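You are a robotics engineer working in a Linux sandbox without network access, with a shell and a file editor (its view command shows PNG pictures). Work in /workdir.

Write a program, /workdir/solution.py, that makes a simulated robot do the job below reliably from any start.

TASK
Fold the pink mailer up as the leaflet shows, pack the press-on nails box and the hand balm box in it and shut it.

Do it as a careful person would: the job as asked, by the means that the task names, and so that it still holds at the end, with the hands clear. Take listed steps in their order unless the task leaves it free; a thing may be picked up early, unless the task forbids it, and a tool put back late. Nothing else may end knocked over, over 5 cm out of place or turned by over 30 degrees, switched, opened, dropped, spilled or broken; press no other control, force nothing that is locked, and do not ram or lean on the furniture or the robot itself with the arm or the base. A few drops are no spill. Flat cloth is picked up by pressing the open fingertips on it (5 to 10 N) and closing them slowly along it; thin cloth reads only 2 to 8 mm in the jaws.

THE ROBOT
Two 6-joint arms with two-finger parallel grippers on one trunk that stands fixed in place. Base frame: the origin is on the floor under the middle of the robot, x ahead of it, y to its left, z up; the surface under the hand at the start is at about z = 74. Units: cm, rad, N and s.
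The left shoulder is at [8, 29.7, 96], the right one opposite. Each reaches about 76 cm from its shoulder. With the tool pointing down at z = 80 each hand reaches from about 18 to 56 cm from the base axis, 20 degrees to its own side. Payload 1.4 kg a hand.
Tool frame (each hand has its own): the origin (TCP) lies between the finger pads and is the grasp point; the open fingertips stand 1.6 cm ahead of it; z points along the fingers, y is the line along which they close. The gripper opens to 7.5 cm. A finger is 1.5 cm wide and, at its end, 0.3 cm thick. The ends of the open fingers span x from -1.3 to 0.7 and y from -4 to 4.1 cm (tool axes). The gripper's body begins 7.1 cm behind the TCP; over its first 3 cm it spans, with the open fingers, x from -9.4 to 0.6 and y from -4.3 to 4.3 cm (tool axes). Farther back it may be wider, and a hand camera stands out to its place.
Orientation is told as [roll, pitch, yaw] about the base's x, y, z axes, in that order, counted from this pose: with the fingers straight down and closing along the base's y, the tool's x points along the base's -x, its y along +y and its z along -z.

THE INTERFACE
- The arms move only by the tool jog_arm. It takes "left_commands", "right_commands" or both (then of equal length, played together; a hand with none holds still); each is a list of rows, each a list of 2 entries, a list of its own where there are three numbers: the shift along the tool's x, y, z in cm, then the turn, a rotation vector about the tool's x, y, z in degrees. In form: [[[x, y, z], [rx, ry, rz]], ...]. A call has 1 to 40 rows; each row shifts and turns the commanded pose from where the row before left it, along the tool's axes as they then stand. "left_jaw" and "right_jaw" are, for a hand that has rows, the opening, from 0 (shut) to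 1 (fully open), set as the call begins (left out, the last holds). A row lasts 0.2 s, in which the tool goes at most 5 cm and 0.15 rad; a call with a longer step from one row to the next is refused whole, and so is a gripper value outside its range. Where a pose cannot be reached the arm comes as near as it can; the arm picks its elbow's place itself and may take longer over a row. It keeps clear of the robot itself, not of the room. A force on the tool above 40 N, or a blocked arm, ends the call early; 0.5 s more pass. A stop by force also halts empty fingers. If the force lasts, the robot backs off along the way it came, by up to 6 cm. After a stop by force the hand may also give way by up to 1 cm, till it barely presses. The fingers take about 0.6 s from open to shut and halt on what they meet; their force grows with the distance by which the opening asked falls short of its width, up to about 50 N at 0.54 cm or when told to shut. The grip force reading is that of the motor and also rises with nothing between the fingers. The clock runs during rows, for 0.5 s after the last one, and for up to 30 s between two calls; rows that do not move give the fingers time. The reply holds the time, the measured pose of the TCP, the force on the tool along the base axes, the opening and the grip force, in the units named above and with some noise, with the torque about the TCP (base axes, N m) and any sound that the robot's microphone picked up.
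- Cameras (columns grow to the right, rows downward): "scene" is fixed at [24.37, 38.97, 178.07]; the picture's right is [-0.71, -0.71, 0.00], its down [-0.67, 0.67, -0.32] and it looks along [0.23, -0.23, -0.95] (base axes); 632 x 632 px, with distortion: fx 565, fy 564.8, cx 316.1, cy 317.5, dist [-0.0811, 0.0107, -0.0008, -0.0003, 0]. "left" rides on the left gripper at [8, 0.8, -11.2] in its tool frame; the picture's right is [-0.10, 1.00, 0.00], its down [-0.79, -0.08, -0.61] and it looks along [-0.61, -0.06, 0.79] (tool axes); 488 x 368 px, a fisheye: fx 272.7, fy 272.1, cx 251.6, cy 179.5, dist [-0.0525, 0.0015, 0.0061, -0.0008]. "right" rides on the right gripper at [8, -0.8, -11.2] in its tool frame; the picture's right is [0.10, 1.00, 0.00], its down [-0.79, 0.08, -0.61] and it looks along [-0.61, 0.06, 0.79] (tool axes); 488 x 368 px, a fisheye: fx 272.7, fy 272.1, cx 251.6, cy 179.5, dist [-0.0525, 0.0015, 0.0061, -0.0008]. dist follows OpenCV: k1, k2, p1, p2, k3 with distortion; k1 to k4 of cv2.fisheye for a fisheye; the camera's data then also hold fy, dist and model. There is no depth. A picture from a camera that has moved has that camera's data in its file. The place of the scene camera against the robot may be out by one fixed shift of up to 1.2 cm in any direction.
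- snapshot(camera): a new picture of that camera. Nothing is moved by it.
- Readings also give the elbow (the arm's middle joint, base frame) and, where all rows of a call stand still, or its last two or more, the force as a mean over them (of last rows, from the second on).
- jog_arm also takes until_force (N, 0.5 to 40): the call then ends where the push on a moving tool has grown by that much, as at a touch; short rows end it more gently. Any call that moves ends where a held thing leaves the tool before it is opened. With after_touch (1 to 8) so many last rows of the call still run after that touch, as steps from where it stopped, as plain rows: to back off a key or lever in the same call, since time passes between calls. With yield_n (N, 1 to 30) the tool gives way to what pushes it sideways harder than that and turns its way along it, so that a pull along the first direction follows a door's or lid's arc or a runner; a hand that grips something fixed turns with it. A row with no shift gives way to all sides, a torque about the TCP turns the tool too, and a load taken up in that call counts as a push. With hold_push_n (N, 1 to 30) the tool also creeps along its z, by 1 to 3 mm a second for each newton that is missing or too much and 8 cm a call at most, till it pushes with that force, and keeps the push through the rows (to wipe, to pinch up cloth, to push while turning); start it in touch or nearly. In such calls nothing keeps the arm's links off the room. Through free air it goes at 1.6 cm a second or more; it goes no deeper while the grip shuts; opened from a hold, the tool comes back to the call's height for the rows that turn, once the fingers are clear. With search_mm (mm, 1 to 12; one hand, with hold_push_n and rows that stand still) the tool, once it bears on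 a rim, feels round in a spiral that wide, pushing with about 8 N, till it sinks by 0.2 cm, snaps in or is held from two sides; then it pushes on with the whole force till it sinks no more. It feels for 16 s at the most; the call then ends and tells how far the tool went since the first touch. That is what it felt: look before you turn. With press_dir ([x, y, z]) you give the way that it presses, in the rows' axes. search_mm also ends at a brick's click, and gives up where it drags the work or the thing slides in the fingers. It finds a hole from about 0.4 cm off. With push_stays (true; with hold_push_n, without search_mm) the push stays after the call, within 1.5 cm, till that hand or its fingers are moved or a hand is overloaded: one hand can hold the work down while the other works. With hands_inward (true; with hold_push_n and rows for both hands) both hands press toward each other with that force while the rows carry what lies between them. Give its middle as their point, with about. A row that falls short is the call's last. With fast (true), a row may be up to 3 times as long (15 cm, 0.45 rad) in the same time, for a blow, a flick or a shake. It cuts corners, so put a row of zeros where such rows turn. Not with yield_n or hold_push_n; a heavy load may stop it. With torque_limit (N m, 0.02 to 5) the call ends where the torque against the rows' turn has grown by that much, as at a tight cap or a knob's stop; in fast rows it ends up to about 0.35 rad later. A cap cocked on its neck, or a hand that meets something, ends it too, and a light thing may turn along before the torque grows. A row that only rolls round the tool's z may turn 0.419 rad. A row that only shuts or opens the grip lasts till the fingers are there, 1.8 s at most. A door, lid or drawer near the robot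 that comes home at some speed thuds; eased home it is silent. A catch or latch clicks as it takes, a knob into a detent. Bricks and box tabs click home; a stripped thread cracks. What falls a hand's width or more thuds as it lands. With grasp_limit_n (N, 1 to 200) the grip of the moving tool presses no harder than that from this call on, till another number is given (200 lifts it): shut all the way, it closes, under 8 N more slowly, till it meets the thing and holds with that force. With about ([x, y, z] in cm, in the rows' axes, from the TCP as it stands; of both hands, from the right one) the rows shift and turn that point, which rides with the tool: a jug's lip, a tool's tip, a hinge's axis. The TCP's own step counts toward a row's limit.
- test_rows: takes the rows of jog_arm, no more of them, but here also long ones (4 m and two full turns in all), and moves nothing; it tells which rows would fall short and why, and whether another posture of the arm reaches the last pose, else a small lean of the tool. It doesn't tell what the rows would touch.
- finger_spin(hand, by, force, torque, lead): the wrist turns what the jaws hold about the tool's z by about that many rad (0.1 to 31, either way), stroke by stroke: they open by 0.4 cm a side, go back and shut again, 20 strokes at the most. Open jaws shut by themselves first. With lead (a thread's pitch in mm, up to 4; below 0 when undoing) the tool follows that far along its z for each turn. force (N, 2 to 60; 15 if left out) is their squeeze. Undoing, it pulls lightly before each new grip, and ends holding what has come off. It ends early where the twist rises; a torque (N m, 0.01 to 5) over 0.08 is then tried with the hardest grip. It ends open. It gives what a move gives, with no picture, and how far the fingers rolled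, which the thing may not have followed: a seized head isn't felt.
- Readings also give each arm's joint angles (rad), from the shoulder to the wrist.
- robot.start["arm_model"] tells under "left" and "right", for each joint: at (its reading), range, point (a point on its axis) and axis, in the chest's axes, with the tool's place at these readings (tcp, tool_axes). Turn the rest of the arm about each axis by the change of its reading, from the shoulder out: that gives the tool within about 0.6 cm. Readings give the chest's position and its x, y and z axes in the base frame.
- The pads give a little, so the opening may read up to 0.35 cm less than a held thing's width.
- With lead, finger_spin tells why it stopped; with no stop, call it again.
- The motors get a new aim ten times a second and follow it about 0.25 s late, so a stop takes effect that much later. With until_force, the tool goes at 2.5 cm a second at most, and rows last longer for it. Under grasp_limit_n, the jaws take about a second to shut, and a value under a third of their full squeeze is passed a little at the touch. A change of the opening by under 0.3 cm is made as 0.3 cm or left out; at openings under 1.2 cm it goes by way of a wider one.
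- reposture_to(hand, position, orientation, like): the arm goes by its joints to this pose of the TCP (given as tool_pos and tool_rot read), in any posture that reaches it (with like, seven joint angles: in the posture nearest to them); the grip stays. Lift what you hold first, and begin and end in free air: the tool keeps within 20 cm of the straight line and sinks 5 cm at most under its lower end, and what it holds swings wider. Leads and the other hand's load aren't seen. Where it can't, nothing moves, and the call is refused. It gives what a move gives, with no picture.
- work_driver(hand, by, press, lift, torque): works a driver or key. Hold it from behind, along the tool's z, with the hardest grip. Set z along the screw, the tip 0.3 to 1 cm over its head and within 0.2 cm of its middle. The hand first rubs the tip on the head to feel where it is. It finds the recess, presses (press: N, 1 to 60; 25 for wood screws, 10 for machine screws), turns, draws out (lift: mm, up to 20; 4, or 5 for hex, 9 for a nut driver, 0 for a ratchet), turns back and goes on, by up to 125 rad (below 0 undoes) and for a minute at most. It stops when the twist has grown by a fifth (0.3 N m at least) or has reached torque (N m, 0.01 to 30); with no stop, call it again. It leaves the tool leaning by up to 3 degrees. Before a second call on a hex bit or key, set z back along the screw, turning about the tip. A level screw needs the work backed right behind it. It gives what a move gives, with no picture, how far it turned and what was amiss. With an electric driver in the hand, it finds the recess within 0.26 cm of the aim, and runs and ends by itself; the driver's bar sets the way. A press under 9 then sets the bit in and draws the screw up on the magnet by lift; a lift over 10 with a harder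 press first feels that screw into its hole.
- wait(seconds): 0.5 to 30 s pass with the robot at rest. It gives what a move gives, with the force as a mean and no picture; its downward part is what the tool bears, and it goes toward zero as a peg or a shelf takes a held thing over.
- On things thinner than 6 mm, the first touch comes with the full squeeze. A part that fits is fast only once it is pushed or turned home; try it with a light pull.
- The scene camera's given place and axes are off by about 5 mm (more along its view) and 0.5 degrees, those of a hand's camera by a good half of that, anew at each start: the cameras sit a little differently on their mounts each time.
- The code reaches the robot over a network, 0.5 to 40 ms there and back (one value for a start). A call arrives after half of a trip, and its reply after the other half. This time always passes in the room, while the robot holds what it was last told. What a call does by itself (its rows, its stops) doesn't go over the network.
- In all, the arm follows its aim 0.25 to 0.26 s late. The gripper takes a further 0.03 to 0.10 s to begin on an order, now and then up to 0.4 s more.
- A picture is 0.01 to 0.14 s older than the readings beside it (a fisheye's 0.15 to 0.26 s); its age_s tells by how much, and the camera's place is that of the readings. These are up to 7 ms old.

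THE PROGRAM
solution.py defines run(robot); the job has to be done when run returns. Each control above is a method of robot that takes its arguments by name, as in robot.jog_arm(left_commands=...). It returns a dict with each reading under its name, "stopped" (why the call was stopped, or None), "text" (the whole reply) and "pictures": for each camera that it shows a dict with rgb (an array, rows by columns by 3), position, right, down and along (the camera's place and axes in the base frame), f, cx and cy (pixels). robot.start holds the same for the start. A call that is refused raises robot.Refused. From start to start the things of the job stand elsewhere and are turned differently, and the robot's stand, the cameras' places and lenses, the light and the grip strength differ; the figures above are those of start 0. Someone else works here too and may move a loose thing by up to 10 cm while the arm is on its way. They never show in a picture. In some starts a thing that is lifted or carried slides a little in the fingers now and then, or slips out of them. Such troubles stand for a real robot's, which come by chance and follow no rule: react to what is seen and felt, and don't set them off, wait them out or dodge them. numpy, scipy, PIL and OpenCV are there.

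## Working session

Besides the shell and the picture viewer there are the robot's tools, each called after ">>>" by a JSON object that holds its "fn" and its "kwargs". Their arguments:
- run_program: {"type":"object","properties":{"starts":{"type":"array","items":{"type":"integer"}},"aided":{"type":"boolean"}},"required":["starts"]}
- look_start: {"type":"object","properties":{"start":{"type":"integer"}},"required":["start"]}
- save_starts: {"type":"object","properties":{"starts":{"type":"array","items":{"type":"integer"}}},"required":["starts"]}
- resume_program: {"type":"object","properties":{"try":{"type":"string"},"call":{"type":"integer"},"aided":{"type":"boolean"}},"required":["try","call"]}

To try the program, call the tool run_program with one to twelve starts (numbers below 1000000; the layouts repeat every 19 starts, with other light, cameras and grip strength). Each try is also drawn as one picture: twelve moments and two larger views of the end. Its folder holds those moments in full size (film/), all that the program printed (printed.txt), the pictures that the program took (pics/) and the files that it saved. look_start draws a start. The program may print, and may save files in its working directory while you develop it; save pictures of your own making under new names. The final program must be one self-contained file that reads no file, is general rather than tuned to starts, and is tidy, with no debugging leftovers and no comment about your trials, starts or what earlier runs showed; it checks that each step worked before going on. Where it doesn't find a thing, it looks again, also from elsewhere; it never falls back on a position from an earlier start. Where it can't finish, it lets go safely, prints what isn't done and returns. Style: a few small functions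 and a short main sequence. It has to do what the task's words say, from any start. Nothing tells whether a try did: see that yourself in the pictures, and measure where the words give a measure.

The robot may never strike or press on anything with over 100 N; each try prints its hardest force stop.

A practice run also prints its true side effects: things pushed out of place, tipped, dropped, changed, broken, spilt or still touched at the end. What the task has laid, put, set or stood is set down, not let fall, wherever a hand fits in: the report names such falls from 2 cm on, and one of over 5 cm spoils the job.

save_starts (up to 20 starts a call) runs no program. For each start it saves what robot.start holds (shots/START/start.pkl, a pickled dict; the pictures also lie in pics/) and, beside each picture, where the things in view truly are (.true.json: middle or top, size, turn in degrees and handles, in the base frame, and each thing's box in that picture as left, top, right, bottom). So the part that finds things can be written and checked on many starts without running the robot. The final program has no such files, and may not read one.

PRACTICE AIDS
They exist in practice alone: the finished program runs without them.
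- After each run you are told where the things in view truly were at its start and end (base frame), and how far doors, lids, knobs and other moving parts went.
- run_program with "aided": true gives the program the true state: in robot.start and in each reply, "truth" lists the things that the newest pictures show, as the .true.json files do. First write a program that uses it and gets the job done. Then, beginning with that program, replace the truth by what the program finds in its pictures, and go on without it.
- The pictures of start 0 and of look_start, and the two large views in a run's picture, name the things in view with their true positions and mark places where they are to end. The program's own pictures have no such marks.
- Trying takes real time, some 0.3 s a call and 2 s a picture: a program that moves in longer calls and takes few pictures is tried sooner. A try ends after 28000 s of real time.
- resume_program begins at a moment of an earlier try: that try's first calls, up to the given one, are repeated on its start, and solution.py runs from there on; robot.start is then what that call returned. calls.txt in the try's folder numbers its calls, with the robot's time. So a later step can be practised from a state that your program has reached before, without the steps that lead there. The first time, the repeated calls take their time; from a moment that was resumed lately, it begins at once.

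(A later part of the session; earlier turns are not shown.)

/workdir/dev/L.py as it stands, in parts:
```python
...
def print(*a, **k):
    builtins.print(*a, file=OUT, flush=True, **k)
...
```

View /workdir/v/a.png

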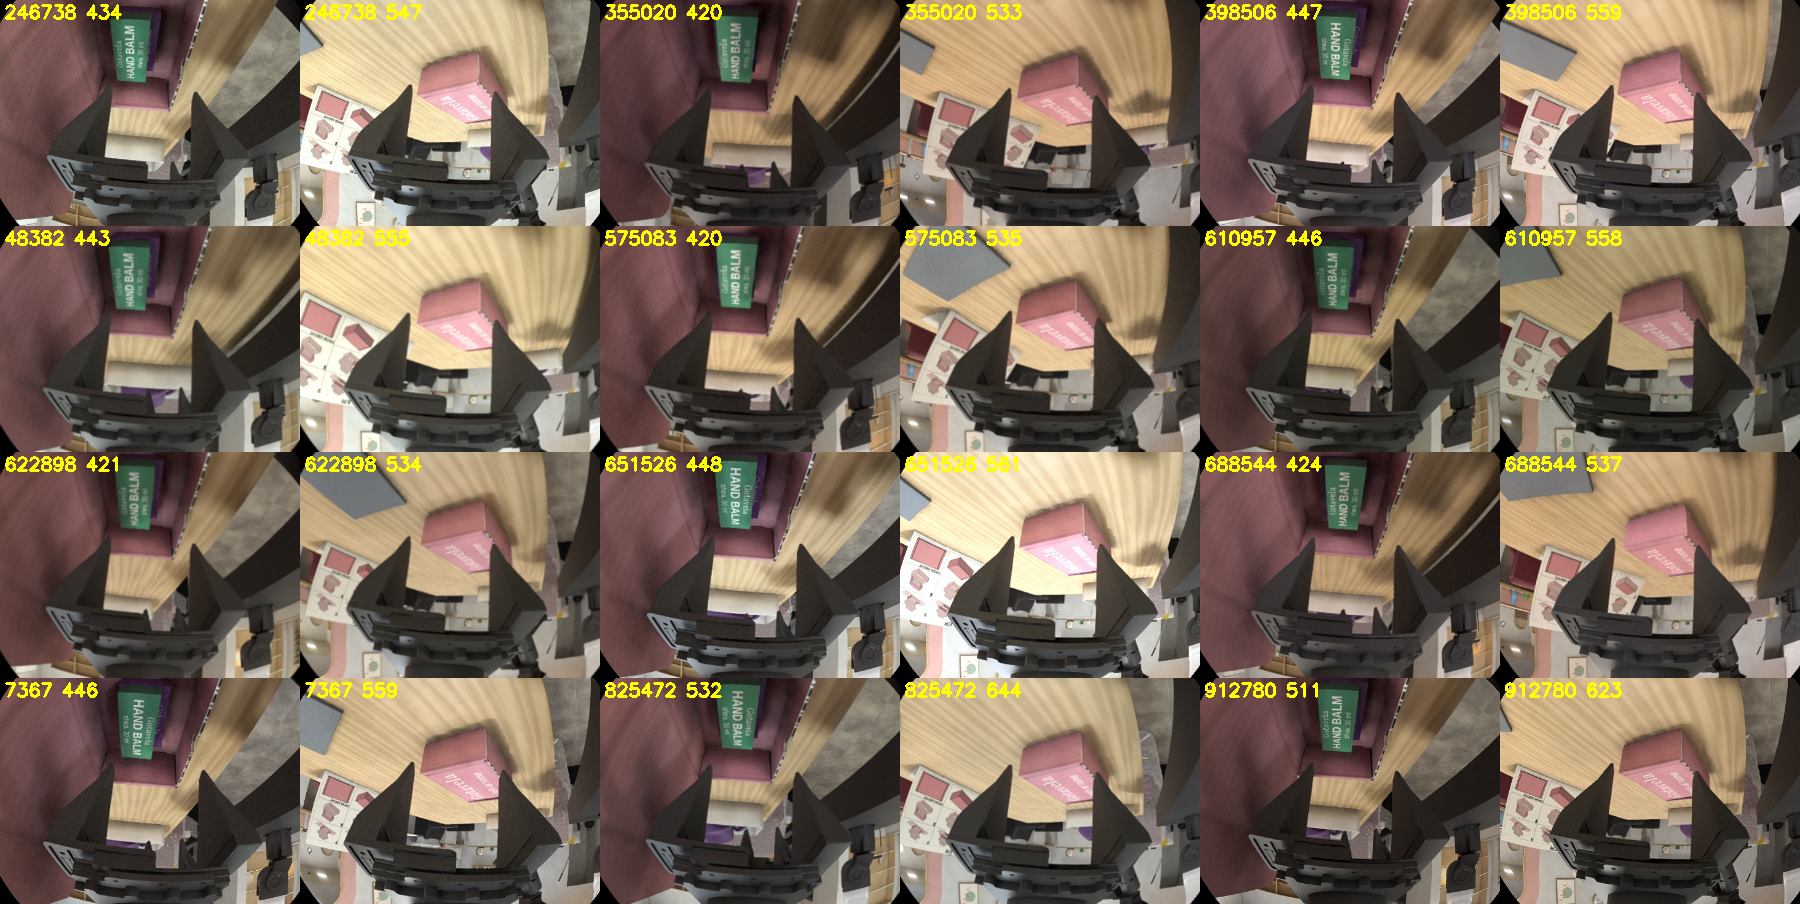

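```bash
cd /workdir; python3 - <<'E'
import glob
for d in sorted(glob.glob('runs/08[34]_*')):
    C=[l.split() for l in open(d+'/calls.txt')]
    t=[float(c[1]) for c in C]; n=[c[3] for c in C]
    j=len(C)-3; i=j-1
    while n[i]!='snapshot': i-=1
    print(d[5:].ljust(16),' '.join(f"{t[k]-t[k-1]:.1f}{'' if n[k]=='jog_arm' else n[k][0]}" for k in range(i+1,j)))
E
ls runs/084_start575083/film; grep -il "force" runs/08[0-2]*/out.txt; grep -ih "stop" runs/082*/out.txt | cut -c1-200 | head
```

```text
083_start380     1.3 2.5 1.2 1.5 1.2 1.9 1.4 1.2 2.8 1.6 1.0 0.9 1.1 4.0w 3.5 1.6 1.1 1.1
083_start382     1.2 2.8 1.1 1.6 1.1 1.4 1.5 0.7 2.8 1.1 1.0 0.9 1.0 4.0w 3.6 1.5 1.2 1.1
083_start383     1.2 2.6 1.1 1.6 1.1 1.3 1.6 1.2 2.8 1.4 1.0 0.9 0.9 4.1w 3.5 1.5 1.2 1.1
083_start384     1.3 2.5 1.1 1.5 1.2 1.8 1.3 1.3 3.3 0.7 0.9 0.9 0.9 0.9 4.1w 3.5 1.5 1.1 1.1
083_start386     1.2 2.8 1.1 1.5 1.1 1.8 1.3 1.8 1.7 0.9 1.0 1.0 0.9 4.0w 3.7 1.6 1.1 1.1
083_start387     1.3 2.6 1.1 1.6 1.1 1.9 1.8 0.8 2.9 0.9 1.1 0.9 0.9 4.1w 3.5 1.6 1.1 1.2
083_start389     1.3 2.5 1.2 1.5 1.2 1.8 1.3 0.7 3.0 1.5 0.9 0.9 1.0 4.0w 3.6 1.5 1.2 1.1
083_start390     1.3 2.5 1.2 1.5 1.2 1.8 1.4 1.3 1.9 1.4 1.1 1.0 0.9 0.9 1.1 4.0w 3.5 1.5 1.1 1.2
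083_start391     1.2 2.6 1.2 1.5 1.1 1.9 1.3 3.6 0.7 1.2 0.9 1.1 1.0 4.1w 3.7 1.5 1.2 1.1
083_start393     1.3 2.5 1.1 1.5 1.1 1.9 1.2 2.7 1.0 0.9 0.9 0.9 0.9 4.0w 3.8 1.5 1.1 1.1
083_start395     1.3 2.5 1.1 1.6 1.1 1.9 0.7 1.5 3.4 0.9 1.0 0.9 0.9 4.1w 3.5 1.6 1.1 1.1
083_start398     1.2 2.5 1.2 1.5 1.1 1.8 1.2 2.0 2.5 0.9 0.9 0.9 0.9 4.0w 3.5 1.5 1.2 1.1
084_start246738  1.2 2.7 1.1 1.5 1.1 1.9 1.4 0.7 2.8 1.4 0.9 0.9 0.9 4.0w 3.6 1.5 1.1 1.1
084_start355020  1.3 2.7 1.3 1.5 1.2 1.9 1.2 3.3 0.7 1.0 1.3 1.0 0.9 4.1w 3.5 1.6 1.1 1.2
084_start398506  1.3 2.6 1.1 1.7 1.2 1.8 1.5 1.2 2.9 1.6 1.0 0.9 1.1 4.1w 3.7 1.6 1.1 1.1
084_start48382   1.2 2.8 1.1 1.5 1.1 1.4 0.7 1.8 1.9 0.9 1.0 0.9 0.9 4.0w 3.8 1.5 1.1 1.1
084_start575083  1.3 2.5 1.2 1.5 1.1 2.0 1.8 1.2 3.4 0.8 1.0 0.9 0.9 1.0 4.0w 3.5 1.8 1.2 1.1
084_start610957  1.3 2.5 1.1 1.8 1.1 1.9 1.2 3.5 0.8 1.1 0.9 1.0 0.9 4.0w 3.5 1.8 1.1 1.1
084_start622898  1.2 2.8 1.1 1.5 1.2 1.3 1.3 1.4 2.7 0.9 1.0 1.0 1.0 4.0w 3.6 1.5 1.2 1.1
084_start651526  1.3 2.6 1.1 1.5 1.2 1.9 1.5 0.8 3.4 0.8 1.0 0.9 1.0 0.9 4.0w 3.6 1.9 1.2 1.1
084_start688544  1.3 2.5 1.2 1.5 1.1 1.4 1.2 1.9 2.2 0.9 1.0 0.9 0.9 4.1w 3.5 1.6 1.1 1.2
084_start7367    1.3 2.5 1.2 1.5 1.2 1.3 0.8 1.7 2.8 0.7 0.9 1.0 0.9 1.0 4.0w 3.8 1.5 1.2 1.1
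084_start825472  1.3 2.5 1.2 1.5 1.1 1.3 1.5 0.8 2.7 0.9 0.9 0.9 0.9 4.0w 3.6 1.5 1.1 0.9
084_start912780  1.3 2.5 1.1 1.5 1.1 1.4 1.5 1.2 2.7 1.0 0.9 0.9 0.9 4.0w 3.5 1.5 1.1 1.2
00_0s.png
01_28s.png
02_97s.png
03_148s.png
04_223s.png
05_336s.png
06_389s.png
07_432s.png
08_460s.png
09_511s.png
10_640s.png
11_641s.png
!! call 538 stopped in row 1 (left hand): the held thing left the tool; the commanded pose is now the measured one []
!! call 542 stopped in row 11 (left hand): the held thing left the tool; the commanded pose is now the measured one []
!! call 549 stopped in row 4 (left hand): the held thing left the tool; the commanded pose is now the measured one []
!! call 545 stopped in row 11 (left hand): the held thing left the tool; the commanded pose is now the measured one []
!! call 550 stopped in row 1 (left hand): the held thing left the tool; the commanded pose is now the measured one []
!! call 543 stopped in row 1 (left hand): the held thing left the tool; the commanded pose is now the measured one []
!! call 395 stopped in row 6 (right hand): the held thing left the tool; the commanded pose is now the measured one []
!! call 536 stopped in row 4 (left hand): the held thing left the tool; the commanded pose is now the measured one []
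```

```bash
cd /workdir; cmp solution.py runs/084_start7367/solution.py && echo "same as tested"; grep -nE "\bopen\(|pickle|truth|imread|imwrite|json|print\(" solution.py
```

```text
same as tested
1293:        print("The mailer is folded, packed and shut.")
1296:        print(f"The mailer is not {', not '.join(to_do)}: {trouble}.")
```

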